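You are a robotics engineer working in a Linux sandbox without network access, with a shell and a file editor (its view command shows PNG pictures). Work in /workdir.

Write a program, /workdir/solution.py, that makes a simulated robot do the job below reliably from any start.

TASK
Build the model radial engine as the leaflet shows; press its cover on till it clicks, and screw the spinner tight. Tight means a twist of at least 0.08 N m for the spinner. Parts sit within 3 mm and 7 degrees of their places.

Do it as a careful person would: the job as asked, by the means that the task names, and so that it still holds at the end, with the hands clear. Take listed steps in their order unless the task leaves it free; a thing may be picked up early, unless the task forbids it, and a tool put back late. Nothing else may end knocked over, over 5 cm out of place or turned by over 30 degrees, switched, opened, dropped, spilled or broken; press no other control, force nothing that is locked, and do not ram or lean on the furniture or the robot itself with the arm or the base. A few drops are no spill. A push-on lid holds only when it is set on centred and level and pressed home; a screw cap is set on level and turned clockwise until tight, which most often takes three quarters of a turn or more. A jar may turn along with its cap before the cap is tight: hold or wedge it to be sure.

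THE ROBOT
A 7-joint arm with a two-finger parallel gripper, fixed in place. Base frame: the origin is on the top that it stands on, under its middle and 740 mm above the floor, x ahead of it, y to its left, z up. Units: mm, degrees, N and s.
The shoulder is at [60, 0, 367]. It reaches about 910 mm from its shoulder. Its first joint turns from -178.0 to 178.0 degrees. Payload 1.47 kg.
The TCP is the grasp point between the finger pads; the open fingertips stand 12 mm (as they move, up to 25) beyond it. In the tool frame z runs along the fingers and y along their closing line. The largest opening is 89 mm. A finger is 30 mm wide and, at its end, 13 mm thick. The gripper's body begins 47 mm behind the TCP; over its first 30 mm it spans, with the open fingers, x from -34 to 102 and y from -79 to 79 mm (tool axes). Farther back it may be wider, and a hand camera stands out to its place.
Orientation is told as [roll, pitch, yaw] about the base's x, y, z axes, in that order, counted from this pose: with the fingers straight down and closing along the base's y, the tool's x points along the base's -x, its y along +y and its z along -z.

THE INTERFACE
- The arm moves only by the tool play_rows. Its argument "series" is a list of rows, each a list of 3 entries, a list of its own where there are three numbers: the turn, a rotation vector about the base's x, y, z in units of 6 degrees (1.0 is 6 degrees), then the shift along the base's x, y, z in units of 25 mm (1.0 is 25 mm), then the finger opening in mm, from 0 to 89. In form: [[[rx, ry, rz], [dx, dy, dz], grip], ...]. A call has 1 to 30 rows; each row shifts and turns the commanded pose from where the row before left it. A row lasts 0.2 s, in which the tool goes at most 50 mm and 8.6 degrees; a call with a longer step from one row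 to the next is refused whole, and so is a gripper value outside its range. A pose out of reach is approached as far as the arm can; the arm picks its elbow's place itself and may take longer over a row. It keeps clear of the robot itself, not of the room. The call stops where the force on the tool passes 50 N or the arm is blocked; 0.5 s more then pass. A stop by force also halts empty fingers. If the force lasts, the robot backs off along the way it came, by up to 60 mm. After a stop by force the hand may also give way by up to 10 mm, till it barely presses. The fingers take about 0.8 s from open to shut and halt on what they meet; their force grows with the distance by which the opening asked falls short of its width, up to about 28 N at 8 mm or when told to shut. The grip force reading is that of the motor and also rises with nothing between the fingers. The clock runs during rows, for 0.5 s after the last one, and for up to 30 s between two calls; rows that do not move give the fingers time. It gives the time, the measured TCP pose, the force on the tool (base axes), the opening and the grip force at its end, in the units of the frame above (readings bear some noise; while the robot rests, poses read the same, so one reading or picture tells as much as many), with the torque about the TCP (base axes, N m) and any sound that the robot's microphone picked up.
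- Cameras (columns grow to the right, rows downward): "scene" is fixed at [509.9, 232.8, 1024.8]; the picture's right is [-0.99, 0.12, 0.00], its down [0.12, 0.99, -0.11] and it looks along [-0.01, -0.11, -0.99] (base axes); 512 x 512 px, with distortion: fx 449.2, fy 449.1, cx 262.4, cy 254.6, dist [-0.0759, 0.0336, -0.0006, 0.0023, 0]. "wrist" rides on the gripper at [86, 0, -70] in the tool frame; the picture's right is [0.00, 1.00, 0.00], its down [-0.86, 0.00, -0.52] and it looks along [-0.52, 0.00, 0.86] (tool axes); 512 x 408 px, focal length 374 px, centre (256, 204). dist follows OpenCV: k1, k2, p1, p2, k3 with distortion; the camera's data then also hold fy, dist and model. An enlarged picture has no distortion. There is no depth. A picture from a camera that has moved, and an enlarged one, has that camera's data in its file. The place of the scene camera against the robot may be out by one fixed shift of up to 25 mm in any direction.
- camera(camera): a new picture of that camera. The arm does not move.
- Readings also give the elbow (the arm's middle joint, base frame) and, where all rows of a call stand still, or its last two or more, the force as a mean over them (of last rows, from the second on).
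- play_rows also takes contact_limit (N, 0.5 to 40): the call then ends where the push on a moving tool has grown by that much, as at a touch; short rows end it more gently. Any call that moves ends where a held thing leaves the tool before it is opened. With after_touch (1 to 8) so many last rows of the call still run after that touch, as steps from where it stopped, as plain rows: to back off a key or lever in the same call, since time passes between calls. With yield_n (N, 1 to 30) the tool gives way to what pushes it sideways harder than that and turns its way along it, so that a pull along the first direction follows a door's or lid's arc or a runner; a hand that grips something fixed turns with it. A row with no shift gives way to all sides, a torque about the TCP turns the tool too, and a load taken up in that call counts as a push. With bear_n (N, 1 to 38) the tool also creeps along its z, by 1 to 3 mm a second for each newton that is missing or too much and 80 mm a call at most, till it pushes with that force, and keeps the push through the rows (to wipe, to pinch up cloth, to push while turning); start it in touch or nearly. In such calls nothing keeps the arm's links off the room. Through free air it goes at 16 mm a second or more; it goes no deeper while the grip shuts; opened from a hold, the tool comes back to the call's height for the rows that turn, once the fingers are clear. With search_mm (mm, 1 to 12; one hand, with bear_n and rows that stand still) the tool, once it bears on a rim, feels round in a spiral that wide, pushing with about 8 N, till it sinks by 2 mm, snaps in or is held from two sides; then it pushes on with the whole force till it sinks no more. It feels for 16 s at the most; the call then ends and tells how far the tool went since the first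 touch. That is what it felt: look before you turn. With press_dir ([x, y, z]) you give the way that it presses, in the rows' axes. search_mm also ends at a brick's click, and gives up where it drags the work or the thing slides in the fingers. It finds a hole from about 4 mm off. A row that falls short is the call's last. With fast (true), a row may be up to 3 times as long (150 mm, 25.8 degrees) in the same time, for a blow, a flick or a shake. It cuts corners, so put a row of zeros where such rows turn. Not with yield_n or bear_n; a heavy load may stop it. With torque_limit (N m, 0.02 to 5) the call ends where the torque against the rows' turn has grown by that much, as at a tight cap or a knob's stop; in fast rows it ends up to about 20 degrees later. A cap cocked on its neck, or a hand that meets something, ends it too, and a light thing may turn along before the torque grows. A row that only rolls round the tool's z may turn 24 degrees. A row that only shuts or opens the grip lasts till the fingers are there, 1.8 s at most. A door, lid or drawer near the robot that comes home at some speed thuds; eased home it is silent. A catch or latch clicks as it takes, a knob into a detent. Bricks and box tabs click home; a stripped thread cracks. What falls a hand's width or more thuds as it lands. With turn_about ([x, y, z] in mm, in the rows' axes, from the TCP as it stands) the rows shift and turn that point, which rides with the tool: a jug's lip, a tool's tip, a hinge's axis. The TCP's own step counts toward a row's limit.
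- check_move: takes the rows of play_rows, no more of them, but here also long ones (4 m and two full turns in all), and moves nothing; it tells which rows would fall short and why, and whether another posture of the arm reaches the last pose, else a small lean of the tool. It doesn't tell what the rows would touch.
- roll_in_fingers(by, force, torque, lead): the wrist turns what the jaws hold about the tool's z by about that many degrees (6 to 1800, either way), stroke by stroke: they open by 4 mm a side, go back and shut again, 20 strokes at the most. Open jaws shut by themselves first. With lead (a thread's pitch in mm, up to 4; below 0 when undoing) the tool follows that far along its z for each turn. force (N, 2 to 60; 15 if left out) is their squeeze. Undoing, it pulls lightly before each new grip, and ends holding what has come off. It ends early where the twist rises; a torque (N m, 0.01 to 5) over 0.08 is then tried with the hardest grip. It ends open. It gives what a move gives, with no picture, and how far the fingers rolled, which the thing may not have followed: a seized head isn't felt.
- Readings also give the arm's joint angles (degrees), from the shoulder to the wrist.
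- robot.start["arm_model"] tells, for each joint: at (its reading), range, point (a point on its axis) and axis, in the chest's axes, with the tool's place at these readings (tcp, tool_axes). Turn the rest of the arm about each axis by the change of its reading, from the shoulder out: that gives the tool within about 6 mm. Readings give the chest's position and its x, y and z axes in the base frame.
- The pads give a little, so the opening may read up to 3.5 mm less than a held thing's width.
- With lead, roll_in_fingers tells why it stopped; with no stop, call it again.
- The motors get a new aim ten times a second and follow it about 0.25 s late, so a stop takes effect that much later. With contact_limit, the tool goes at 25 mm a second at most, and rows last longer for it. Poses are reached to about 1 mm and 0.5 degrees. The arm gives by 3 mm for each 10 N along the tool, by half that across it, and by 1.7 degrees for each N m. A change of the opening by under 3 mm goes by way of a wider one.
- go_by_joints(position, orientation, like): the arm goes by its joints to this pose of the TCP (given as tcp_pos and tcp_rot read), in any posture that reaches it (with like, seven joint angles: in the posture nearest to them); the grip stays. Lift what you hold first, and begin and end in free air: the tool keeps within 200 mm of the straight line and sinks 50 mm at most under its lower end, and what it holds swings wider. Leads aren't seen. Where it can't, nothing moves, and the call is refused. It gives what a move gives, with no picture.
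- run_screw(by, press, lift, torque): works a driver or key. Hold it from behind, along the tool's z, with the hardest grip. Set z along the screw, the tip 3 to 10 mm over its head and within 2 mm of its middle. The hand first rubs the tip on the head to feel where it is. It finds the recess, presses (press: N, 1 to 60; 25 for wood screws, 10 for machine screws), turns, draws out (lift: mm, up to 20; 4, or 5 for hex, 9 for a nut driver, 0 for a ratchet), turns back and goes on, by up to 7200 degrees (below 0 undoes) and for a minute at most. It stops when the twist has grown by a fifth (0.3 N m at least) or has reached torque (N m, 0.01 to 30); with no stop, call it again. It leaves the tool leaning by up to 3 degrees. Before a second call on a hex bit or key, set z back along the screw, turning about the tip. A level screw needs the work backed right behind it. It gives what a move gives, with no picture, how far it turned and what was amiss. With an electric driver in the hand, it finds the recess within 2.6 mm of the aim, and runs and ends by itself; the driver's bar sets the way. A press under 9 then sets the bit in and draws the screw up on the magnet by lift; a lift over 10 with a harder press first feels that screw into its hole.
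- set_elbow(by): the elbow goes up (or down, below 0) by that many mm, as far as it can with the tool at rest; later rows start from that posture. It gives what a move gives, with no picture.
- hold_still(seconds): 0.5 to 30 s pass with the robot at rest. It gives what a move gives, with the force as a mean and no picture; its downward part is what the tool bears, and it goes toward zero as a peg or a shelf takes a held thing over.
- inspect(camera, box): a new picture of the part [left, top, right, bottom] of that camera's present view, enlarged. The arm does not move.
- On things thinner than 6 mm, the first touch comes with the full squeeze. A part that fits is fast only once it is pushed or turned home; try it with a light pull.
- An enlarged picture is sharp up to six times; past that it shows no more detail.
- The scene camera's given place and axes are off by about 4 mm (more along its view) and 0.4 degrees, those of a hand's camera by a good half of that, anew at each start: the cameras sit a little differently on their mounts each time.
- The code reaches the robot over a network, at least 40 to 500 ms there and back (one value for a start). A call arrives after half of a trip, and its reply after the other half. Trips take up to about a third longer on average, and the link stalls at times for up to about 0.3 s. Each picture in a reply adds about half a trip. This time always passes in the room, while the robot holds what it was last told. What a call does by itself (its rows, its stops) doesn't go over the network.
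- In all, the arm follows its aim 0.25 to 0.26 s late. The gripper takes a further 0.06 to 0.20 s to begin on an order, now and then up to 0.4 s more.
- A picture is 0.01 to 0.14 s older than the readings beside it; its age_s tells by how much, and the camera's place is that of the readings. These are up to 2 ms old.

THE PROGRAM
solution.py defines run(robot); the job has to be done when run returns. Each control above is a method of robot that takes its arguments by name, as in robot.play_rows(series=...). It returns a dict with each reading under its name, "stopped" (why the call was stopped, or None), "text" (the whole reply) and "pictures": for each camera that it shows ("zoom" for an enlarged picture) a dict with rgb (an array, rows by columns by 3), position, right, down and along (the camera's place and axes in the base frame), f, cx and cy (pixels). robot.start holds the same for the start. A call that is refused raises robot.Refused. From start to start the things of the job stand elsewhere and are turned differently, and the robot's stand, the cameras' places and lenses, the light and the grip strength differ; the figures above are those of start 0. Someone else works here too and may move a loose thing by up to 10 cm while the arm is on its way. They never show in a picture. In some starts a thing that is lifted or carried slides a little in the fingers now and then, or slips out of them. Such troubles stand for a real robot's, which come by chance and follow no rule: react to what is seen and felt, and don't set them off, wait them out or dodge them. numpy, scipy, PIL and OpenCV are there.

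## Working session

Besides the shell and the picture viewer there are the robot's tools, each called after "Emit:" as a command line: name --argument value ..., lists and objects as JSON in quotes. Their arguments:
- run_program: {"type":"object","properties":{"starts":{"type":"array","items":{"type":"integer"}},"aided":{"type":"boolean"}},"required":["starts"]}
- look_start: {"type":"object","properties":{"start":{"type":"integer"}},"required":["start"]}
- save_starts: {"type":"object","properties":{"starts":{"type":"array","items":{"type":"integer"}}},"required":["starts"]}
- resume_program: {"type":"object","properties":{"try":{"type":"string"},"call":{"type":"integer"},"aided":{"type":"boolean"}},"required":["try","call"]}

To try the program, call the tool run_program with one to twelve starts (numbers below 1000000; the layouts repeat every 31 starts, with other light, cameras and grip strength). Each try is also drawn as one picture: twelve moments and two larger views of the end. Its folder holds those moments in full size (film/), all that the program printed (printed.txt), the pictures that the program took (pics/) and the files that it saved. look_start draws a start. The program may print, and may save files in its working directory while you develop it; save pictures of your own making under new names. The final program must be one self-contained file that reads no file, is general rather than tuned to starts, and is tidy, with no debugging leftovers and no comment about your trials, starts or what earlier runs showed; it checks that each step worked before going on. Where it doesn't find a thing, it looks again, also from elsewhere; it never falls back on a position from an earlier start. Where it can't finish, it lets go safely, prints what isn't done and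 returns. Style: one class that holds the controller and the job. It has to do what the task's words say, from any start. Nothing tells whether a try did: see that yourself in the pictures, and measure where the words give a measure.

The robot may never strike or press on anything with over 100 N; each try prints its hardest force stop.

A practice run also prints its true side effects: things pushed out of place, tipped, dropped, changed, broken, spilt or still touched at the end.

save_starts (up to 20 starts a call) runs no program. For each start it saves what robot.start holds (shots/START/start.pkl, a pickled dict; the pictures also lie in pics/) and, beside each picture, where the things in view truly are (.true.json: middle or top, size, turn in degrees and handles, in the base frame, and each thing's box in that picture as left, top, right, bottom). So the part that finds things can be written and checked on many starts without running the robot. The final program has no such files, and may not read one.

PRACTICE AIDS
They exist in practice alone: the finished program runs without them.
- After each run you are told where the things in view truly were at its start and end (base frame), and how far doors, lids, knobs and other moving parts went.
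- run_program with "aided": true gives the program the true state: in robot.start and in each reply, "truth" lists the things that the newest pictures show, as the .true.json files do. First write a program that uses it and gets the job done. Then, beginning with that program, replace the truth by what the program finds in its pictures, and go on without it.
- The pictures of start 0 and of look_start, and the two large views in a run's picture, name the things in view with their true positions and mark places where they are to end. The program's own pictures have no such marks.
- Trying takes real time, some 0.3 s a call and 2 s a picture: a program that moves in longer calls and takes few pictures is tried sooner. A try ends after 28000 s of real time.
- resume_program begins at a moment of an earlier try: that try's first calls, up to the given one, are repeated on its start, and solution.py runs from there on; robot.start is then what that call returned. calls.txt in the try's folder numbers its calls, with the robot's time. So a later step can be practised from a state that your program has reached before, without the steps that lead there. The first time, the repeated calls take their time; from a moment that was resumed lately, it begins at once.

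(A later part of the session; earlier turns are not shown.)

```bash
cd /workdir && cat src/a_geom.py src/b_kit.py src/d_hand.py
```

```text
import functools
import itertools
from types import SimpleNamespace as Record

import cv2
import numpy as np
from scipy import ndimage
from scipy.spatial import ConvexHull, cKDTree
from scipy.spatial.transform import Rotation

# ---------------------------------------------------------------- poses (4 x 4; mm, degrees)

X, Y, Z = np.eye(3)


def unit(v):
    v = np.asarray(v, float)
    return v / np.maximum(np.linalg.norm(v, axis=-1, keepdims=True), 1e-12)


def shift(x, y=None, z=None):
    pose = np.eye(4)
    pose[:3, 3] = x if y is None else (x, y, z)
    return pose


def turn(rotvec, about=(0, 0, 0)):
    pose = np.eye(4)
    pose[:3, :3] = Rotation.from_rotvec(np.asarray(rotvec, float), degrees=True).as_matrix()
    pose[:3, 3] = about - pose[:3, :3] @ about
    return pose


def inverse(pose):
    out = np.eye(4)
    out[:3, :3] = pose[:3, :3].T
    out[:3, 3] = -pose[:3, :3].T @ pose[:3, 3]
    return out


def apply(pose, points):
    return np.asarray(points, float) @ pose[:3, :3].T + pose[:3, 3]


def rotvec_between(a, b):
    """The turn, about the base axes, that takes pose a to pose b."""
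    return Rotation.from_matrix(b[:3, :3] @ a[:3, :3].T).as_rotvec(degrees=True)


def swing(a, b):
    """The least turn that takes direction a to direction b."""
    axis = np.cross(a, b)
    return unit(axis) * np.degrees(np.arctan2(np.linalg.norm(axis), np.dot(a, b)))


def angle(a, b):
    return float(np.degrees(np.arccos(np.clip(np.dot(unit(a), unit(b)), -1, 1))))


def wrap(degrees, period=360.0):
    return (degrees + period / 2) % period - period / 2


def heading(v):
    return float(np.degrees(np.arctan2(v[1], v[0])))


def level(degrees):
    return np.array([np.cos(np.radians(degrees)), np.sin(np.radians(degrees)), 0.0])


def distance(a, b):
    return float(np.linalg.norm(np.asarray(a, float) - b))


# ---------------------------------------------------------------- shapes


def convex(points):
    """A convex solid as (corners, outward triangles)."""
    points = np.asarray(points, float)
    hull = ConvexHull(points)
    faces = hull.simplices.copy()
    a, b, c = points[faces].transpose(1, 0, 2)
    inward = np.sum(np.cross(b - a, c - a) * hull.equations[:, :3], axis=1) < 0
    faces[inward] = faces[inward, ::-1]
    return points, faces


def block(xs, ys, zs, bevel=0.0):
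    corners = np.array(list(itertools.product(xs, ys, zs)), float)
    if not bevel:
        return convex(corners)
    inward = np.sign(corners.mean(0) - corners) * bevel
    return convex(np.vstack([corners + inward * (1 - axis) for axis in np.eye(3)]))


def loft(sections):
    """A solid through a closed run of closed sections that have the same number of corners."""
    sections = np.asarray(sections, float)
    rings, sides = sections.shape[:2]
    i, k = np.meshgrid(np.arange(rings), np.arange(sides), indexing="ij")
    a, b, c, d = (((i + di) % rings * sides + (k + dk) % sides).ravel()
                  for di, dk in ((0, 0), (0, 1), (1, 1), (1, 0)))
    return sections.reshape(-1, 3), np.vstack([np.c_[a, b, c], np.c_[a, c, d]])


def lathe(profile, sides=48):
    """A solid turned about z; its profile of (radius, z) runs up the outside and down the inside."""
    ring = np.array([level(360 * k / sides) for k in range(sides)])
    return loft([ring * max(r, 1e-3) + Z * z for r, z in profile])


def rod(start, end, radius, sides=16):
    start, end = np.asarray(start, float), np.asarray(end, float)
    ring = apply(turn(swing(Z, unit(end - start))), [level(360 * k / sides) * radius for k in range(sides)])
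    return convex(np.vstack([ring + start, ring + end]))


def moved(pose, solid):
    return apply(pose, solid[0]), solid[1]


def shape(solids, spacing=2.0, crease=28.0):
    """Triangles of the solids, and sample points on their edges with the two faces' normals."""
    triangles, points, tangents, normals = [], [], [], []
    for corners, faces in solids:
        tri = corners[faces]
        cross = np.cross(tri[:, 1] - tri[:, 0], tri[:, 2] - tri[:, 0])
        triangles.append(tri[np.linalg.norm(cross, axis=1) > 0.02])
        ends = np.sort(np.vstack([faces[:, [0, 1]], faces[:, [1, 2]], faces[:, [2, 0]]]), axis=1)
        order = np.lexsort(ends.T)
        pairs = unit(cross)[order % len(faces)].reshape(-1, 2, 3)
        for (a, b), pair in zip(corners[ends[order][::2]], pairs):
            length = distance(a, b)
            if length > 0.2 and pair[0] @ pair[1] < 0.9999:
                n = int(length / spacing + 0.83) or 1
                points += [a + (b - a) * (k + 0.5) / n for k in range(n)]
                tangents += [(b - a) / length] * n
                normals += [pair] * n
    normals = np.array(normals)
    sharp = np.sum(normals[:, 0] * normals[:, 1], axis=1) < np.cos(np.radians(crease))
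    return Record(triangles=np.vstack(triangles), points=np.array(points), tangents=np.array(tangents),
                  normals=normals, sharp=sharp)


def joined(placed):
    """One shape out of several (pose, shape) pairs."""
    return Record(triangles=np.vstack([apply(pose, m.triangles) for pose, m in placed]),
                  points=np.vstack([apply(pose, m.points) for pose, m in placed]),
                  tangents=np.vstack([m.tangents @ pose[:3, :3].T for pose, m in placed]),
                  normals=np.vstack([m.normals @ pose[:3, :3].T for pose, m in placed]),
                  sharp=np.concatenate([m.sharp for _, m in placed]))


# ---------------------------------------------------------------- the kit
# The engine's frame lies on the mat under the shaft; its x points through the slot that faces the leaflet.

MAT_TOP = 10.0
MAT_X, MAT_Y = (-134.7, 176.2), (-298.0, 298.3)
PLINTH_TOP, SLOT_FLOOR, CASE_TOP, SHAFT_TOP = 16.0, 34.0, 56.0, 116.0
COVER_TOP, PIN_TOP, PIN_CIRCLE = 65.5, 77.9, 17.6
ORDER = (["exhaust ring"] + ["cylinder"] * 7 + ["cover", "ignition ring"] + ["small gear"] * 3
         + ["large gear", "housing", "propeller", "hub plate", "spinner"])
SEAT_HEIGHT = {"exhaust ring": PLINTH_TOP, "cylinder": 35.1, "cover": CASE_TOP, "ignition ring": 58.1, "small gear": COVER_TOP,
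               "large gear": COVER_TOP, "housing": COVER_TOP, "propeller": 88.7, "hub plate": 99.6, "spinner": 103.7}
ENTRY_HEIGHT = {"exhaust ring": CASE_TOP, "cylinder": CASE_TOP, "ignition ring": COVER_TOP, "small gear": PIN_TOP}


def crankcase_solids():
    slope = np.tan(np.pi / 7)
    sevenths = [turn(Z * 360 * k / 7) for k in range(7)]
    core = ((23.0, SLOT_FLOOR), (23.0, CASE_TOP - 1.3), (21.85, CASE_TOP))
    posts = [convex([(x, side * y, z) for z, b in ((SLOT_FLOOR, 0), (CASE_TOP - 1.25, 0), (CASE_TOP - 0.25, 1.2))
                     for x, y in ((27 + b, 6.4 + b), (33, 6.4 + b), (33, 33 * slope), (27 + b, (27 + b) * slope))])
             for side in (1, -1)]
    return [block((-54.6, 54.6), (-54.6, 54.6), (6.5, PLINTH_TOP)),
            lathe([(0, PLINTH_TOP), (36.6, PLINTH_TOP), (36.6, SLOT_FLOOR), (0, SLOT_FLOOR)]),
            convex([apply(t, (r, r * slope, z)) for t in sevenths for r, z in core]),
            lathe([(0, CASE_TOP), (4, CASE_TOP), (4, SHAFT_TOP - 1), (3, SHAFT_TOP), (0, SHAFT_TOP)], 24),
            *[moved(t, post) for t in sevenths for post in posts]]


def cylinder_solids():
    """Its x runs from the T-shaped foot to the rocker boxes, which are on top."""
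    foot = convex([(x, side * (9 - b), z) for x in (-27, -23.8) for side in (1, -1) for z, b in ((0, 1), (1, 0), (19.2, 0))])
    solids = [foot, block((-23.8, -16.8), (-6, 6), (3.8, 15.7)), block((-16.8, -14.5), (-10.95, 10.95), (0, 19.3)),
              rod((-14.5, 0, 10), (9.7, 0, 10), 9.95, 24), rod((9.7, 0, 10), (18.6, 0, 10), 9.95, 24)]
    for side in (1, -1):
        solids += [block((19.8, 27.4), (side * 2.0, side * 9.5), (10.2, 21.2), 1.0),
                   rod((-14.5, side * 4.0, 20.2), (19.8, side * 6.2, 20.2), 0.7, 6)]
    return solids


def propeller_solids():
    stations = [(11, 0.01, 0), (11, 5.9, -0.3), (30, 9.2, 2.9), (62, 11.2, 2.5), (92, 7.2, 1.1), (100, 3, 0.5), (100, 0.01, 0)]
    blade = loft([[(x, w, 5.8 + rise), (x, 0, 5.8 + w / 9), (x, -w, 5.8 - rise), (x, 0, 5.8 - w / 9)] for x, w, rise in stations])
    return [tube(4.4, 11.95, 10.9), blade, moved(turn(Z * 180), blade)]


def tube(bore, radius, height, sides=48):
    return lathe([(bore, 0), (radius, 0), (radius, height), (bore, height)], sides)


def kit_part(name, solids, period, cue, tilt, rests=(), crease=28.0, raised=0.0):
    """period: the turn about z after which the part looks the same (0 for a round one); cue: how it shows;
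    tilt: how far it may lean on the mat's edge; rests: turns to its other ways of lying; raised: it lies on rails."""
    corners = np.vstack([solid[0] for solid in solids])
    radius = np.linalg.norm(corners[:, :2], axis=1).max()
    spacing = np.clip(radius / 18, 1.0, 2.0)
    middle, foot = Z * corners[:, 2].max() / 2, np.abs(corners[corners[:, 2] < 0.5, 1]).max()
    model = shape(solids, spacing, crease)
    return Record(name=name, period=period, cue=cue, tilt=tilt, raised=raised, radius=radius, middle=middle,
                  topple=0.6 * np.degrees(np.arctan2(foot, middle[2])), rests=[np.eye(4)] + [turn(rest) for rest in rests],
                  turns=np.array([turn(Z * yaw) for yaw in range(0, 360, period or 15)]),
                  model=model, rough=shape(solids, 2 * spacing, crease), grasps=grasps_of(name, model))


def build_kit():
    exhaust = [tube(37.7, 45.85, 11.7, 64)] + [block((s * 44, s * 67.8), (-6, 6), (0, 12), 1.0) for s in (1, -1)]
    ignition = [lathe([(30.5, 0), (38, 0), (38, 8.2), (33.6, 8.2), (33.6, 1.1), (30.5, 1.1)], 64)]
    ignition += [block((s * 37.3, s * 53.7), (-6.2, 6.2), (0, 11.6), 0.6) for s in (1, -1)]
    cover = [lathe([(4.4, 0), (35.5, 0), (35.5, 2.1), (29.85, 2.1), (29.85, 9.5), (4.4, 9.5)], 64)]
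    pin = lathe([(0, 9.5), (2.55, 9.5), (2.55, 21.1), (1.8, 21.9), (0, 21.9)], 16)
    cover += [moved(shift(level(120 * k) * PIN_CIRCLE), pin) for k in range(3)]
    housing = lathe([(4.35, 0), (29.4, 0), (29.4, 13.8), (26.5, 17.7), (22.6, 19.7), (13, 22), (4.35, 23.2)], 64)
    spinner = lathe([(0, 0), (12.85, 0), (13.1, 13.2), (10, 21.6), (4.2, 27), (0, 27.1)])
    parts = [kit_part("exhaust ring", exhaust, 180, "warm", 12), kit_part("ignition ring", ignition, 180, "warm", 16),
             kit_part("propeller", propeller_solids(), 180, "warm", 8), kit_part("housing", [housing], 0, "blue", 20, crease=40),
             kit_part("spinner", [spinner], 0, "red", 40, [Y * 90], crease=60), kit_part("cover", cover, 120, "pale", 16),
             kit_part("cylinder", cylinder_solids(), 360, "busy", 36, [X * 90, X * -90]),
             kit_part("hub plate", [tube(4.6, 12.9, 4.1)], 0, "solid", 24, raised=7.0),
             kit_part("large gear", [tube(4.4, 9.15, 10, 36)], 0, "solid", 60, [Y * 90]),
             kit_part("small gear", [tube(2.86, 6.76, 10, 36)], 0, "busy", 60, [Y * 90])]
    return {part.name: part for part in parts}


MAT = shape([block(MAT_X, MAT_Y, (-MAT_TOP, 0))], 5.0)
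FRAME = shape([block((-62, 62), (-62, 62), (0, 6.5)), block((120, 150), (-9, 21), (0, 6.8))], 5.0)
LEAFLET_HALF, LEAFLET_TOP = 214.0, 240.0
LEAFLET = shape([block((x, x + 6), (-LEAFLET_HALF, LEAFLET_HALF), (0, x + 8)) for x in np.arange(0, LEAFLET_TOP, 6)], 50.0)
# ---------------------------------------------------------------- the arm, the hand and the room they need

SHOULDER = np.array([60.0, 0.0, 367.0])
FINGERS_DOWN = np.diag([-1.0, 1.0, -1.0, 1.0])
STAND_X, STAND_Y, STAND_Z, PEDESTAL = (-127.0, 157.0), (-127.0, 227.0), (53.0, 107.0), 138.0
STAND = shape([block(STAND_X, STAND_Y, STAND_Z), rod(0 * Z, STAND_Z[0] * Z, PEDESTAL - 12, 24)], 50.0)
FULL_OPENING, RELEASE, LIFT = 89.0, 5.0, 14.0


def pose_of(position, orientation):
    pose = shift(position)
    pose[:3, :3] = Rotation.from_euler("xyz", orientation, degrees=True).as_matrix()
    return pose @ FINGERS_DOWN


def camera_pose(picture):
    view = make_view({**picture, "rgb": np.zeros((2, 2, 3))})
    pose = shift(view.eye)
    pose[:3, :3] = view.axes.T
    return pose


def polar(hands):
    """Radius, bearing and height round the first joint; sideways and inward lean; spin (180: camera outward)."""
    offset, x, z = hands[..., :3, 3] - SHOULDER, hands[..., :3, 0], hands[..., :3, 2]
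    bearing = np.arctan2(offset[..., 1], offset[..., 0])
    lean, way = np.degrees(np.arccos(np.clip(-z[..., 2], -1, 1))), np.arctan2(z[..., 1], z[..., 0]) - bearing
    back = -x - (z - Z) * x[..., 2:] / np.maximum(1 - z[..., 2:], 1e-6)
    spin = np.degrees(np.arctan2(back[..., 1], back[..., 0]) - bearing) % 360
    return np.stack([np.hypot(offset[..., 0], offset[..., 1]), np.degrees(bearing), hands[..., 2, 3],
                     lean * np.sin(way), -lean * np.cos(way), spin], -1)


def from_polar(q):
    place = SHOULDER * (1, 1, 0) + level(q[1]) * q[0] + Z * q[2]
    return shift(place) @ turn(Z * q[1]) @ turn((q[3], q[4], 0)) @ turn(Z * q[5]) @ FINGERS_DOWN


def wrist_of(hands):
    """The wrist's centre, which lies off the tool's axis in the plane of the arm."""
    z = hands[..., :3, 2]
    flange = hands[..., :3, 3] - 247 * z
    return flange - 76 * unit(np.cross(z, np.cross(Z, flange - SHOULDER)))


def strain(hands):
    """How awkward poses are for the arm; infinite where they are out of reach."""
    _, bearing, _, sideways, inward, spin = np.moveaxis(polar(hands), -1, 0)
    wrist = wrist_of(hands) - SHOULDER
    stretch = np.linalg.norm(wrist, axis=-1)
    ahead = wrist[..., 0] * np.cos(np.radians(bearing)) + wrist[..., 1] * np.sin(np.radians(bearing))
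    spare = 168 - abs(spin - 180) - abs(sideways) * np.interp(stretch, (200, 450), (1.6, 0.4))
    cost = (np.maximum(np.maximum(stretch - 590, 210 - stretch), 0) / 25 + np.maximum(40 - spare, 0) / 25 + abs(spin - 180) / 400
            + (sideways / 20) ** 2 + (inward / 45) ** 2)
    return np.where((140 < stretch) & (stretch < 636) & (ahead > 90) & (spare > 0) & (abs(sideways) < 48), cost, np.inf)


def fingertip(opening):
    """How far the fingertips stand beyond the TCP; the fingers swing on a linkage."""
    return 25.4 - 50.5 + np.sqrt(50.5 ** 2 - (opening / 2 - 10) ** 2)


def skin(xs, ys, zs, spacing):
    """Points on the faces of a box."""
    axes = [np.linspace(a, b, int(abs(b - a) / spacing) + 2) for a, b in (xs, ys, zs)]
    grid = np.stack(np.meshgrid(*axes, indexing="ij"), -1)
    outer = np.ones(grid.shape[:3], bool)
    outer[1:-1, 1:-1, 1:-1] = False
    return grid[outer]


@functools.lru_cache(maxsize=None)
def hand_points(width, opening):
    """The room that the hand takes while it shuts from opening to width, in the tool's frame; fingertips first."""
    tip = max(fingertip(width), fingertip(opening))
    half = np.vstack([skin((-15, 15), (width / 2, opening / 2 + 13), (tip - 9, tip), 4),
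                      skin((-15, 15), (width / 2, opening / 2 + 14), (tip - 38, tip - 14), 7),
                      skin((-15, 15), (width / 2, opening / 2 + 24), (tip - 48, tip - 43), 8),
                      skin((-15, 15), (opening / 2, min(opening / 2 + 34, 80)), (-47, min(tip - 53, -35)), 9),
                      skin((-9, 9), (50, 81), (-90, -45), 9), skin((-29, 29), (0, 52), (-55, -47), 8),
                      skin((-36, 36), (0, 52), (-150, -77), 16), skin((-57, -32), (0, 25), (-120, -80), 9),
                      skin((36, 80), (0, 7), (-125, -88), 9),
                      apply(shift(86, 0, -70) @ turn(Y * -31), skin((-19, 15), (0, 17), (-28, 2), 7))])
    half = half[np.argsort(-half[:, 2], kind="stable")]
    rings = [level(a) * r + Z * z for a in range(0, 360, 30) for r, z in ((52, -165), (45, -200), (45, -240), (45, -290))]
    return np.vstack([np.stack([half, half * (1, -1, 1)], 1).reshape(-1, 3), rings]).astype(np.float32)


def finger_faces(hand, opening):
    """Triangles round both fingers, a little oversize: what they hide from the camera."""
    tip = fingertip(opening) + 0.6
    fingers = [block((-15.8, 15.8), (s * (opening / 2 - 0.4), s * (opening / 2 + 30)), (-47, tip)) for s in (1, -1)]
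    return apply(hand, np.vstack([corners[faces] for corners, faces in fingers]))


def height_map(placed):
    """The heights of some (pose, shape) pairs, in cells of 1 mm round the base."""
    heights = np.zeros((2000, 2000), np.float32)
    triangles = np.vstack([apply(pose, model.triangles) for pose, model in placed])
    triangles = triangles[np.cross(triangles[:, 1] - triangles[:, 0], triangles[:, 2] - triangles[:, 0])[:, 2] > 0.01]
    for corners in triangles[np.argsort(triangles[:, :, 2].max(1))]:
        cv2.fillConvexPoly(heights, np.rint((corners[:, :2] + 1000) * 8).astype(np.int32), float(corners[:, 2].max()), shift=3)
    return heights


def widened(heights, by):
    return cv2.dilate(heights, cv2.getStructuringElement(cv2.MORPH_ELLIPSE, (2 * by + 1,) * 2))


def clearance(heights, points, overhang=False):
    """The least height of the points over the map and the robot's stand, whose plate overhangs its foot."""
    x, y, z = np.moveaxis(points, -1, 0)
    column, row = (np.clip(v + 1000.5, 0, 1999).astype(np.int32) for v in (x, y))
    stand = (x > STAND_X[0]) & (x < STAND_X[1]) & (y > STAND_Y[0]) & (y < STAND_Y[1])
    if overhang:
        stand &= (z > STAND_Z[0]) | (x * x + y * y < PEDESTAL ** 2)
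    return np.min(z - np.maximum(heights[row, column], stand * np.float32(STAND_Z[1])), axis=-1)


def spread(poses, points):
    """The points as each of the poses carries them."""
    poses = np.asarray(poses, np.float32)
    return np.asarray(points, np.float32) @ np.swapaxes(poses[..., :3, :3], -1, -2) + poses[..., None, :3, 3]


def hand_clearance(heights, hands, points, overhang=False):
    underside = np.array([level(a) * r - Z * d for a in range(0, 360, 30) for r, d in ((25, 62), (50, 55), (75, 30))])
    return np.minimum(clearance(heights, spread(hands, points), overhang), clearance(heights, wrist_of(hands)[..., None, :] + underside))


def line(start, end, step, turn_step=7.0):
    """Poses along the straight way from start (left out) to end."""
    spin = rotvec_between(start, end)
    count = int(max(distance(start[:3, 3], end[:3, 3]) / step, np.linalg.norm(spin) / turn_step)) + 1
    return [nudged(start, np.r_[end[:3, 3] - start[:3, 3], spin] * (k + 1) / count) for k in range(count)]
```

```bash
cd /workdir && cat src/m_job.py
```

```text
# ---------------------------------------------------------------- the job


class Trouble(Exception):
    """A step did not work; the hand is still under control."""


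class EngineBuilder:
    def __init__(self, robot):
        self.robot = robot
        self.kit = build_kit()
        self.case = shape(crankcase_solids(), 2.5)
        self.note(robot.start)
        self.aim, self.opening = self.hand, FULL_OPENING
        self.lens = robot.start["pictures"]["wrist"]
        self.mount = inverse(self.hand) @ camera_pose(self.lens)
        self.camera_error = np.zeros(6)
        self.mat = self.engine = self.leaflet = self.held = None
        self.loose, self.built = [], []

    # ---- moving

    def note(self, reply):
        self.reply, self.hand = reply, pose_of(reply["tcp_pos"], reply["tcp_rot"])
        return reply

    def rows_through(self, poses):
        return [[(rotvec_between(a, b) / 6).tolist(), ((b - a)[:3, 3] / 25).tolist(), float(self.opening)]
                for a, b in zip([self.aim] + poses, poses)]

    def play(self, poses, **options):
        """Run the hand through the poses; gives the reason if it was stopped on the way."""
        for first in range(0, len(poses), 30):
            batch = poses[first:first + 30]
            reply = self.note(self.robot.play_rows(series=self.rows_through(batch), **options))
            reason = reply["stopped"] or ("out of reach" in reply["text"] and "out of reach")
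            self.aim = self.hand if reason else batch[-1]
            if reason:
                return reason
        return None

    def glide(self, poses, **options):
        """A move through free air, ending at rest, where the arm's standing error is taken into account."""
        reason = self.play(poses + poses[-1:], **options)
        if reason:
            raise Trouble(f"the arm was stopped ({reason})")
        self.aim = nudged(self.aim, 0.75 * np.r_[(self.hand - self.aim)[:3, 3], rotvec_between(self.aim, self.hand)])

    def steer(self, goal):
        """A short move that is corrected until the hand really stands at the goal."""
        for _ in range(3):
            self.glide(line(self.aim, goal, 5))
            if distance(self.hand[:3, 3], goal[:3, 3]) < 0.8:
                break

    def carried_points(self):
        points = hand_points(round(self.opening), round(min(self.opening + 10, FULL_OPENING)))
        return points if self.held is None else np.vstack([points, apply(self.held.pose, self.held.part.rough.points)])

    def route(self, goal):
        """Up, round the base at a height that clears everything, and down to the goal."""
        start, end = polar(self.aim), polar(goal)
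        end[1] = start[1] + wrap(end[1] - start[1])
        way = np.linspace(start, end, 25)
        if distance(self.aim[:2, 3], goal[:2, 3]) > 8 or np.linalg.norm(rotvec_between(self.aim, goal)) > 8:
            room = hand_clearance(widened(self.heights(), 8), np.array([from_polar(q) for q in way]), self.carried_points())
            way[:, 2] = np.maximum(way[:, 2], (way[:, 2] + 25 - room).max())
        stations = np.vstack([start, way, end])
        corners = [from_polar(q) for q in stations]
        marks = np.cumsum([0] + [max(distance(a[:3, 3], b[:3, 3]) / 36, np.linalg.norm(rotvec_between(a, b)) / 7.5) + 1e-6
                                 for a, b in zip(corners, corners[1:])])
        stops = np.r_[np.linspace(0, marks[-1], int(marks[-1]) + 2)[1:], max(marks[-1] - 0.2, 0.8 * marks[-1])]
        return [from_polar([np.interp(stop, marks, column) for column in stations.T]) for stop in np.sort(stops)]

    def in_reach(self, poses):
        chosen = [poses[k] for k in np.unique(np.linspace(0, len(poses) - 1, 30).round().astype(int))]
        return "fall short" not in self.robot.check_move(series=self.rows_through(chosen))["text"]

    def travel(self, goal, then=()):
        """Go to a goal from which the arm can also go on to the poses in then."""
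        route = self.route(goal)
        if not self.in_reach(route + list(then)):
            if max(abs(self.reply["joint angles"][2]), abs(self.reply["joint angles"][4])) > 12:
                self.set_posture(goal)
                route = self.route(goal)
            if not self.in_reach(route + list(then)):
                raise Trouble("a pose is out of reach")
        self.glide(route)

    def set_posture(self, goal):
        """Go by the joints to a place high over the goal, so that the elbow ends up on top and the wrist untwisted."""
        def high_over(pose):
            radius, bearing, *_, spin = polar(pose)
            return np.array([np.clip(radius, 360, 520), bearing, 340, 0, 0, spin])

        self.play(line(self.aim, shift(Z * np.clip(260 - self.aim[2, 3], 0, 70)) @ self.aim, 30))
        self.glide(line(self.aim, from_polar(high_over(self.aim)), 30))
        place = high_over(goal)
        pose = from_polar(place)
        orientation = Rotation.from_matrix((pose @ FINGERS_DOWN)[:3, :3]).as_euler("xyz", degrees=True)
        self.note(self.robot.go_by_joints(position=pose[:3, 3].tolist(), orientation=orientation.tolist(),
                                          like=[place[1], -10, 0, 125, 0, 55, 180 - place[5]]))
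        self.aim = pose

    def fixtures(self):
        placed = [(self.engine, self.case), (self.mat, FRAME)] + [(self.engine @ item.pose, item.part.model) for item in self.built]
        return placed + [(self.leaflet, LEAFLET)]

    def heights(self, without=None):
        loose = [(item.pose, item.part.model) for item in self.loose if item is not without]
        return height_map([(self.mat, MAT)] + self.fixtures() + loose)

    # ---- looking

    def photo(self, box):
        picture = self.robot.inspect(camera="wrist", box=[int(v) for v in box])["pictures"]["zoom"]
        return make_view(picture, self.camera_error, finger_faces(self.hand, self.reply["width"]))

    def close_up(self, centre, radius):
        """An enlarged picture of the ball round centre."""
        local = apply(inverse(self.hand @ self.mount), centre)
        size = np.array(self.lens["rgb"].shape[1::-1])
        middle = local[:2] / local[2] * self.lens["f"] + (self.lens["cx"], self.lens["cy"])
        span = size * np.clip(2 * radius * self.lens["f"] / local[2] / size[1], 1 / 6, 1)
        corner = np.clip(middle - span / 2, 0, size - span)
        return self.photo(np.r_[corner, corner + span])

    def sighting(self, target, way, slant, reach, above=10.0):
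        """The hand's pose with the camera at reach from target, on its side toward the heading way,
        slant degrees off the vertical; the target shows that many degrees above the picture's middle."""
        ray = self.mount[:3, :3] @ apply(turn(X * above), Z)
        pitch = np.degrees(np.arctan2(-ray[0], ray[2])) - slant
        hand = turn(Z * (way + 180)) @ turn(Y * pitch) @ FINGERS_DOWN
        return shift(target - apply(hand, self.mount[:3, 3] + ray * reach)) @ hand

    def find_engine(self):
        """Find the mat, then the crankcase on it, and with that the hand camera's place on its mount."""
        size = self.robot.start["pictures"]["scene"]["rgb"].shape[1::-1]
        scene = self.robot.inspect(camera="scene", box=[0, 0, *size])["pictures"]["zoom"]
        frame, score = find_mat([make_view(scene)])
        centre = apply(frame, Z * CASE_TOP)
        bearing = heading(centre - SHOULDER)
        self.mat, self.engine, self.leaflet = frame, frame, frame @ shift(200, 0, -MAT_TOP)
        overhead = self.sighting(centre, bearing, 5, 330)
        self.set_posture(overhead)
        self.glide(line(self.aim, overhead, 30))
        view = self.close_up(centre, 125)
        guesses = [frame @ turn(Z * (quarter + off)) for quarter in range(0, 360, 90) for off in range(-6, 7, 3)]
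        fits = [fit(self.case, pose, [view], prior=(pose, UPRIGHT)) for pose in search(self.case, guesses, [view], centre, 50, 1.5)]
        self.engine, match = max(fits, key=lambda entry: entry[1])
        self.mat, self.leaflet = self.engine, self.engine @ shift(200, 0, -MAT_TOP)
        centre, pictures = apply(self.engine, Z * CASE_TOP), [view.picture]
        for way, slant, reach in ((-100, 30, 200), (-30, 40, 170), (30, 10, 190), (100, 30, 220)):
            self.travel(self.sighting(centre, bearing + way, slant, reach))
            pictures.append(self.close_up(centre, 68).picture)
        self.engine, self.camera_error, match = calibrate(self.case, self.engine, pictures, self.camera_error)
        self.mat = self.engine

    def survey(self):
        """Look over the mat and the table round it, strip by strip, for the leaflet and the parts still to be built in."""
        along = self.mat[:3, 1] * np.sign(self.mat[:3, 1] @ (self.mat[:3, 3] - SHOULDER))
        views = []
        for strip, slant in ((-1, 20), (0, 3), (1, -5)):
            self.travel(self.sighting(apply(self.mat, X * 25) + along * 255 * strip, heading(along), slant, 440))
            views += [self.photo((left, 0, left + 351, 280)) for left in (0, 161)]
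        plan = make_plan(views, self.mat)
        if (leaflet := find_leaflet(plan, self.mat)) is not None:
            self.leaflet = leaflet
        built = [item.part.name for item in self.built]
        wanted = [(part, ORDER.count(name) - built.count(name)) for name, part in self.kit.items()]
        self.loose = find_parts(views, plan, self.mat, self.fixtures() + [(np.eye(4), STAND)], [w for w in wanted if w[1]])

    def forget(self, item):
        self.loose = [other for other in self.loose if other is not item]

    def viewpoints(self, target, reach):
        """Two hand poses from which the camera sees target from well apart."""
        heights, points, bearing = widened(self.heights(), 8), self.carried_points(), heading(target - SHOULDER)
        options = []
        for way, slant, above in itertools.product(range(-150, 151, 30), (-25, -10, 5, 20, 35), (10, -3)):
            hand = self.sighting(target, bearing + way, slant, reach, above)
            ray = unit(apply(hand, self.mount[:3, 3]) - target)
            cost = strain(hand) + (slant / 50) ** 2 + 0.2 * (above < 0)
            if (cost < np.inf and hand_clearance(heights, hand, points) > 25
                    and clearance(heights, target + ray * np.arange(35, reach, 4)[:, None], True) > 0):
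                options.append((cost, hand, ray))
        pairs = [(a[0] + b[0] + np.linalg.norm(rotvec_between(a[1], b[1])) / 150 + max(30 - angle(a[2], b[2]), 0) / 4, a[1], b[1])
                 for a, b in itertools.combinations(sorted(options, key=lambda option: option[0])[:40], 2)]
        if not pairs:
            raise Trouble("no clear view")
        hands = min(pairs, key=lambda pair: pair[0])[1:]
        return sorted(hands, key=lambda hand: np.linalg.norm(rotvec_between(self.aim, hand)))

    def study(self, item):
        """Measure a loose part from two sides; false if it is not there."""
        part, centre = item.part, apply(item.pose, item.part.middle)
        item.views = []
        for hand in self.viewpoints(centre, max(185, 3.2 * part.radius)):
            self.travel(hand)
            item.views.append(self.close_up(centre, part.radius + 14))
        yaw = heading(item.pose[:3, 0]) if part.name in ("cylinder", "propeller") else None
        item.pose, item.match = locate(part, centre, item.views, self.mat, yaw, keep=6)
        item.studied = item.match > 0.2
        return item.studied

    # ---- handling

    def set_fingers(self, opening, rows=1):
        self.opening = float(np.clip(opening, 0, FULL_OPENING))
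        self.play([self.aim] * rows)

    def seats(self, part):
        """Poses (with a cost) in which a part may be let go in the engine."""
        cover = next((item.pose for item in self.built if item.part.name == "cover"), np.eye(4))
        if part.name == "cylinder":
            places = [turn(Z * 360 * k / 7) @ shift(50.6, 0, SEAT_HEIGHT[part.name]) for k in range(7)]
        elif part.name == "small gear":
            places = [shift(apply(cover, level(120 * k) * PIN_CIRCLE) * (1, 1, 0) + Z * COVER_TOP) for k in range(3)]
        else:
            places = [shift(Z * SEAT_HEIGHT[part.name]) @ turn(Z * 90 * (part.period == 180))]
        taken = [item.pose[:3, 3] for item in self.built if item.part is part]
        places = [place for place in places if all(distance(place[:3, 3], other) > 8 for other in taken)]
        drops = (0, 3, 6, 9, 11) if part.name == "large gear" else (0,)
        poses, costs = zip(*[(self.engine @ place @ shift(Z * drop) @ spin, drop / 20)
                             for place in places for spin in part.turns for drop in drops])
        return Record(poses=np.array(poses), costs=np.array(costs))

    def pick_up(self, item, pick):
        """Go in round the part, close and lift."""
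        part = item.part
        self.opening = pick.opening
        self.travel(pick.hover, [pick.hand] * 3)
        view = self.close_up(apply(item.pose, part.middle), part.radius + 10)
        pose, match = fit(part.model, item.pose, [view], (0.6, 0.3, 0.15), (item.pose, np.diag([1, 1, 30, 3, 3, 0.3])))
        if match < 0.15:
            item.studied = False
            raise Trouble(f"the {part.name} is not where it was")
        hand = fit(part.model, item.pose, item.views + [view], (0.4, 0.2, 0.15))[0] @ pick.grasp
        near = hand @ shift(-Z * 22)
        self.glide(line(self.aim, near, 5), contact_limit=6)
        stopped = self.play(line(self.aim, hand @ shift(-Z * 6), 4) + line(hand @ shift(-Z * 6), hand, 2) + [hand], contact_limit=6)
        if stopped and distance(self.hand[:3, 3], hand[:3, 3]) < 2.5:
            self.play([shift(Z * 0.7) @ self.hand])
        elif stopped:
            item.studied = False
            self.play(line(self.aim, pick.hover, 10))
            raise Trouble(f"the fingers met something at the {part.name}")
        self.set_fingers(pick.width - 10, 2)
        slide = apply(inverse(self.hand), hand[:3, 3]) * (1, 0, 1)
        self.held = Record(part=part, pose=shift(slide) @ inverse(pick.grasp), width=pick.width)
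        self.forget(item)
        raised = shift(Z * pick.lift) @ hand
        self.glide(line(self.aim, raised, 4) + line(raised, pick.hover, 12))

    def holding(self):
        return -4.5 < self.reply["width"] - self.held.width < 3

    def measure_held(self):
        """Where the part sits in the fingers, from a picture."""
        held = self.held
        if not self.holding():
            raise Trouble(f"the {held.part.name} is not in the fingers")
        expected = self.hand @ held.pose
        view = self.close_up(apply(expected, held.part.middle), held.part.radius + 6)
        lever = apply(self.hand, Z * (fingertip(held.width) - 5)) - expected[:3, 3]
        to_pads = np.kron(np.eye(2), self.hand[:3, :3].T) @ np.block([[np.eye(3), np.radians(np.cross(np.eye(3), lever).T)],
                                                                      [np.zeros((3, 3)), np.eye(3)]])
        firm, slid = (fit(held.part.model, expected, [view], sigmas, (expected, to_pads.T @ np.diag(belief) @ to_pads))
                      for sigmas, belief in (((0.8, 0.4, 0.2, 0.15), (1, 3, 100, 30, 30, 1)),
                                             ((2.5, 1.5, 0.8, 0.4, 0.2, 0.15), (0.2, 3, 0.5, 3, 0.05, 1))))
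        pose, held.match = slid if slid[1] > 1.12 * firm[1] else firm
        held.pose = inverse(self.hand) @ pose

    def refit_engine(self, view):
        """The crankcase has some play in its frame: measure where it stands now."""
        rigid = [(np.eye(4), self.case)] + [(item.pose, item.part.model) for item in self.built if item.part.name == "cover"]
        covering = [apply(self.engine @ item.pose, item.part.model.triangles) for item in self.built if item.part.name != "cover"]
        if self.held is not None:
            covering.append(apply(self.hand @ self.held.pose, self.held.part.model.triangles))
        view = Record(**{**vars(view), "hiding": np.vstack([view.hiding] + covering)})
        belief = (self.engine, UPRIGHT + np.diag([2, 2, 0, 0, 0, 2]))
        self.engine, match = fit(joined(rigid), self.engine, [view], (0.8, 0.4, 0.2, 0.15), belief)
        return match

    def shortfall(self, target):
        return (self.hand @ self.held.pose)[2, 3] - target[2, 3]

    def lower_onto(self, target, entry, slack=2.0):
        """Lower the held part, slowly where it enters (at that height) and arrives. Where it is held up, press lightly
        and move the way the lead-in pushes it. Gives how far it stopped short."""
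        aside, stalls, held_up = np.zeros(3), 0, False

        def hand(short):
            return shift(aside + Z * short) @ target @ inverse(self.held.pose)

        for _ in range(20):
            before = self.shortfall(target)
            if held_up:
                self.play([hand(before - 2.3)] * 3)
                force = np.array(self.reply.get("mean force", self.reply["ft_force"]))
                aside[:2] += 0.17 * force[:2] * (np.linalg.norm(force[:2]) > 0.8)
                held_up = force[2] > 2.5
                stalls = stalls + 1 if held_up and self.shortfall(target) > before - 0.8 else 0
            else:
                poses = [self.aim]
                for short, step in ((entry - target[2, 3] - 8, 1.5), (3, 3), (-0.8, 1.5)):
                    if -1 < short < (poses[-1] @ self.held.pose)[2, 3] - target[2, 3]:
                        poses += line(poses[-1], hand(short), step)
                held_up = bool(self.play(poses[1:], contact_limit=6)) or self.reply["ft_force"][2] > 2.5
            if self.shortfall(target) < (slack if stalls else 0.9) or stalls > 4:
                break
        return self.shortfall(target)

    def let_go(self):
        """Open the fingers and take them straight up, clear of the part."""
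        self.play([self.hand])
        self.set_fingers(self.held.width + RELEASE, 2)
        self.held = None
        self.glide(line(self.aim, shift(Z * 12) @ self.aim, 4) + line(shift(Z * 12) @ self.aim, shift(Z * 45) @ self.aim, 15))

    def stage(self, plan):
        """Set the held part down on the mat, to take it anew."""
        part, berth = self.held.part, plan.berth
        self.travel(shift(Z * 20) @ berth @ inverse(self.held.pose))
        self.measure_held()
        self.lower_onto(berth, berth[2, 3] + 8, 10)
        self.let_go()
        self.loose.append(Record(part=part, pose=plan.settled, studied=False))

    def build_in(self, berth):
        """Take the held part to its seat, push it home and let go."""
        part, seat = self.held.part, inverse(self.engine) @ berth
        entry = MAT_TOP + ENTRY_HEIGHT.get(part.name, SHAFT_TOP)

        def above(gap):
            return shift(Z * (entry + gap - berth[2, 3])) @ self.engine @ seat @ inverse(self.held.pose)

        self.travel(above(9), [berth @ inverse(self.held.pose)] * 3)
        for attempt in range(3):
            self.measure_held()
            self.refit_engine(self.close_up(apply(self.engine, Z * 60), 62))
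            self.steer(above(4))
            short = self.lower_onto(self.engine @ seat, entry)
            if short < (9 if part.name in ("cover", "spinner") else 3):
                break
            self.glide(line(self.aim, above(9), 4))
        else:
            raise Trouble(f"the {part.name} does not go in")
        if part.name == "cover":
            self.press_cover()
        if part.name == "spinner":
            self.screw_spinner()
        self.let_go()
        self.check_seat(part, seat)

    def press_cover(self):
        for _ in range(12):
            self.play([shift(-Z * 1.0) @ self.aim], contact_limit=40)
            if "click" in self.reply["text"]:
                break

    def screw_spinner(self):
        raise Trouble("spinner")

    def check_seat(self, part, seat):
        """Look at a part that was just let go in the engine."""
        seat = shift(Z * (SEAT_HEIGHT[part.name] - seat[2, 3])) @ seat
        item = Record(part=part, pose=seat)
        self.built.append(item)
        middle = apply(self.engine @ seat, part.middle)
        centre = (middle + apply(self.engine, Z * 60)) / 2
        self.opening = FULL_OPENING
        self.travel(self.sighting(centre, heading(self.aim[:3, 0]), 30, max(185, 2.6 * part.radius), 2))
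        self.refit_engine(self.close_up(apply(self.engine, Z * 50), 66))
        view = self.close_up(middle, part.radius + 12)
        others = [(self.engine, self.case)] + [(self.engine @ other.pose, other.part.model) for other in self.built[:-1]]
        view.hiding = np.vstack([view.hiding] + [apply(pose, model.triangles) for pose, model in others])
        guesses = [shift(Z * rise) @ self.engine @ seat for rise in (0, 3, 6, 9)]
        pose, match = max((fit(part.model, guess, [view], prior=(guess, np.diag([10, 10, 0.1, 0.3, 0.3, 0.05]))) for guess in guesses),
                          key=lambda entry: entry[1])
        if part.name == "cover":
            item.pose = turn(Z * heading((inverse(self.engine) @ pose)[:3, 0])) @ shift(seat[:3, 3])
        self.seen = inverse(self.engine @ seat) @ pose, match

    def fetch(self, name):
        """Build in one part of that name."""
        part = self.kit[name]
        for _ in range(6):
            candidates = [item for item in self.loose if item.part is part]
            if not candidates:
                self.survey()
                continue
            item = max(candidates, key=lambda entry: (entry.pose[2, 2] > 0.9, -abs(distance(entry.pose[:2, 3], SHOULDER[:2]) - 480)))
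            if not item.studied and not self.study(item):
                self.forget(item)
                continue
            plan = next(plans_for(item, self.seats(part), self.heights(), self.heights(item), self.mat), None)
            if plan is None:
                raise Trouble(f"no grasp for the {name}")
            self.pick_up(item, plan.pick)
            if plan.final:
                self.build_in(plan.berth)
                return
            self.stage(plan)
        raise Trouble(f"the {name} is not built in")

    def build(self):
        self.find_engine()
        self.survey()
        for name in ORDER:
            self.fetch(name)
```

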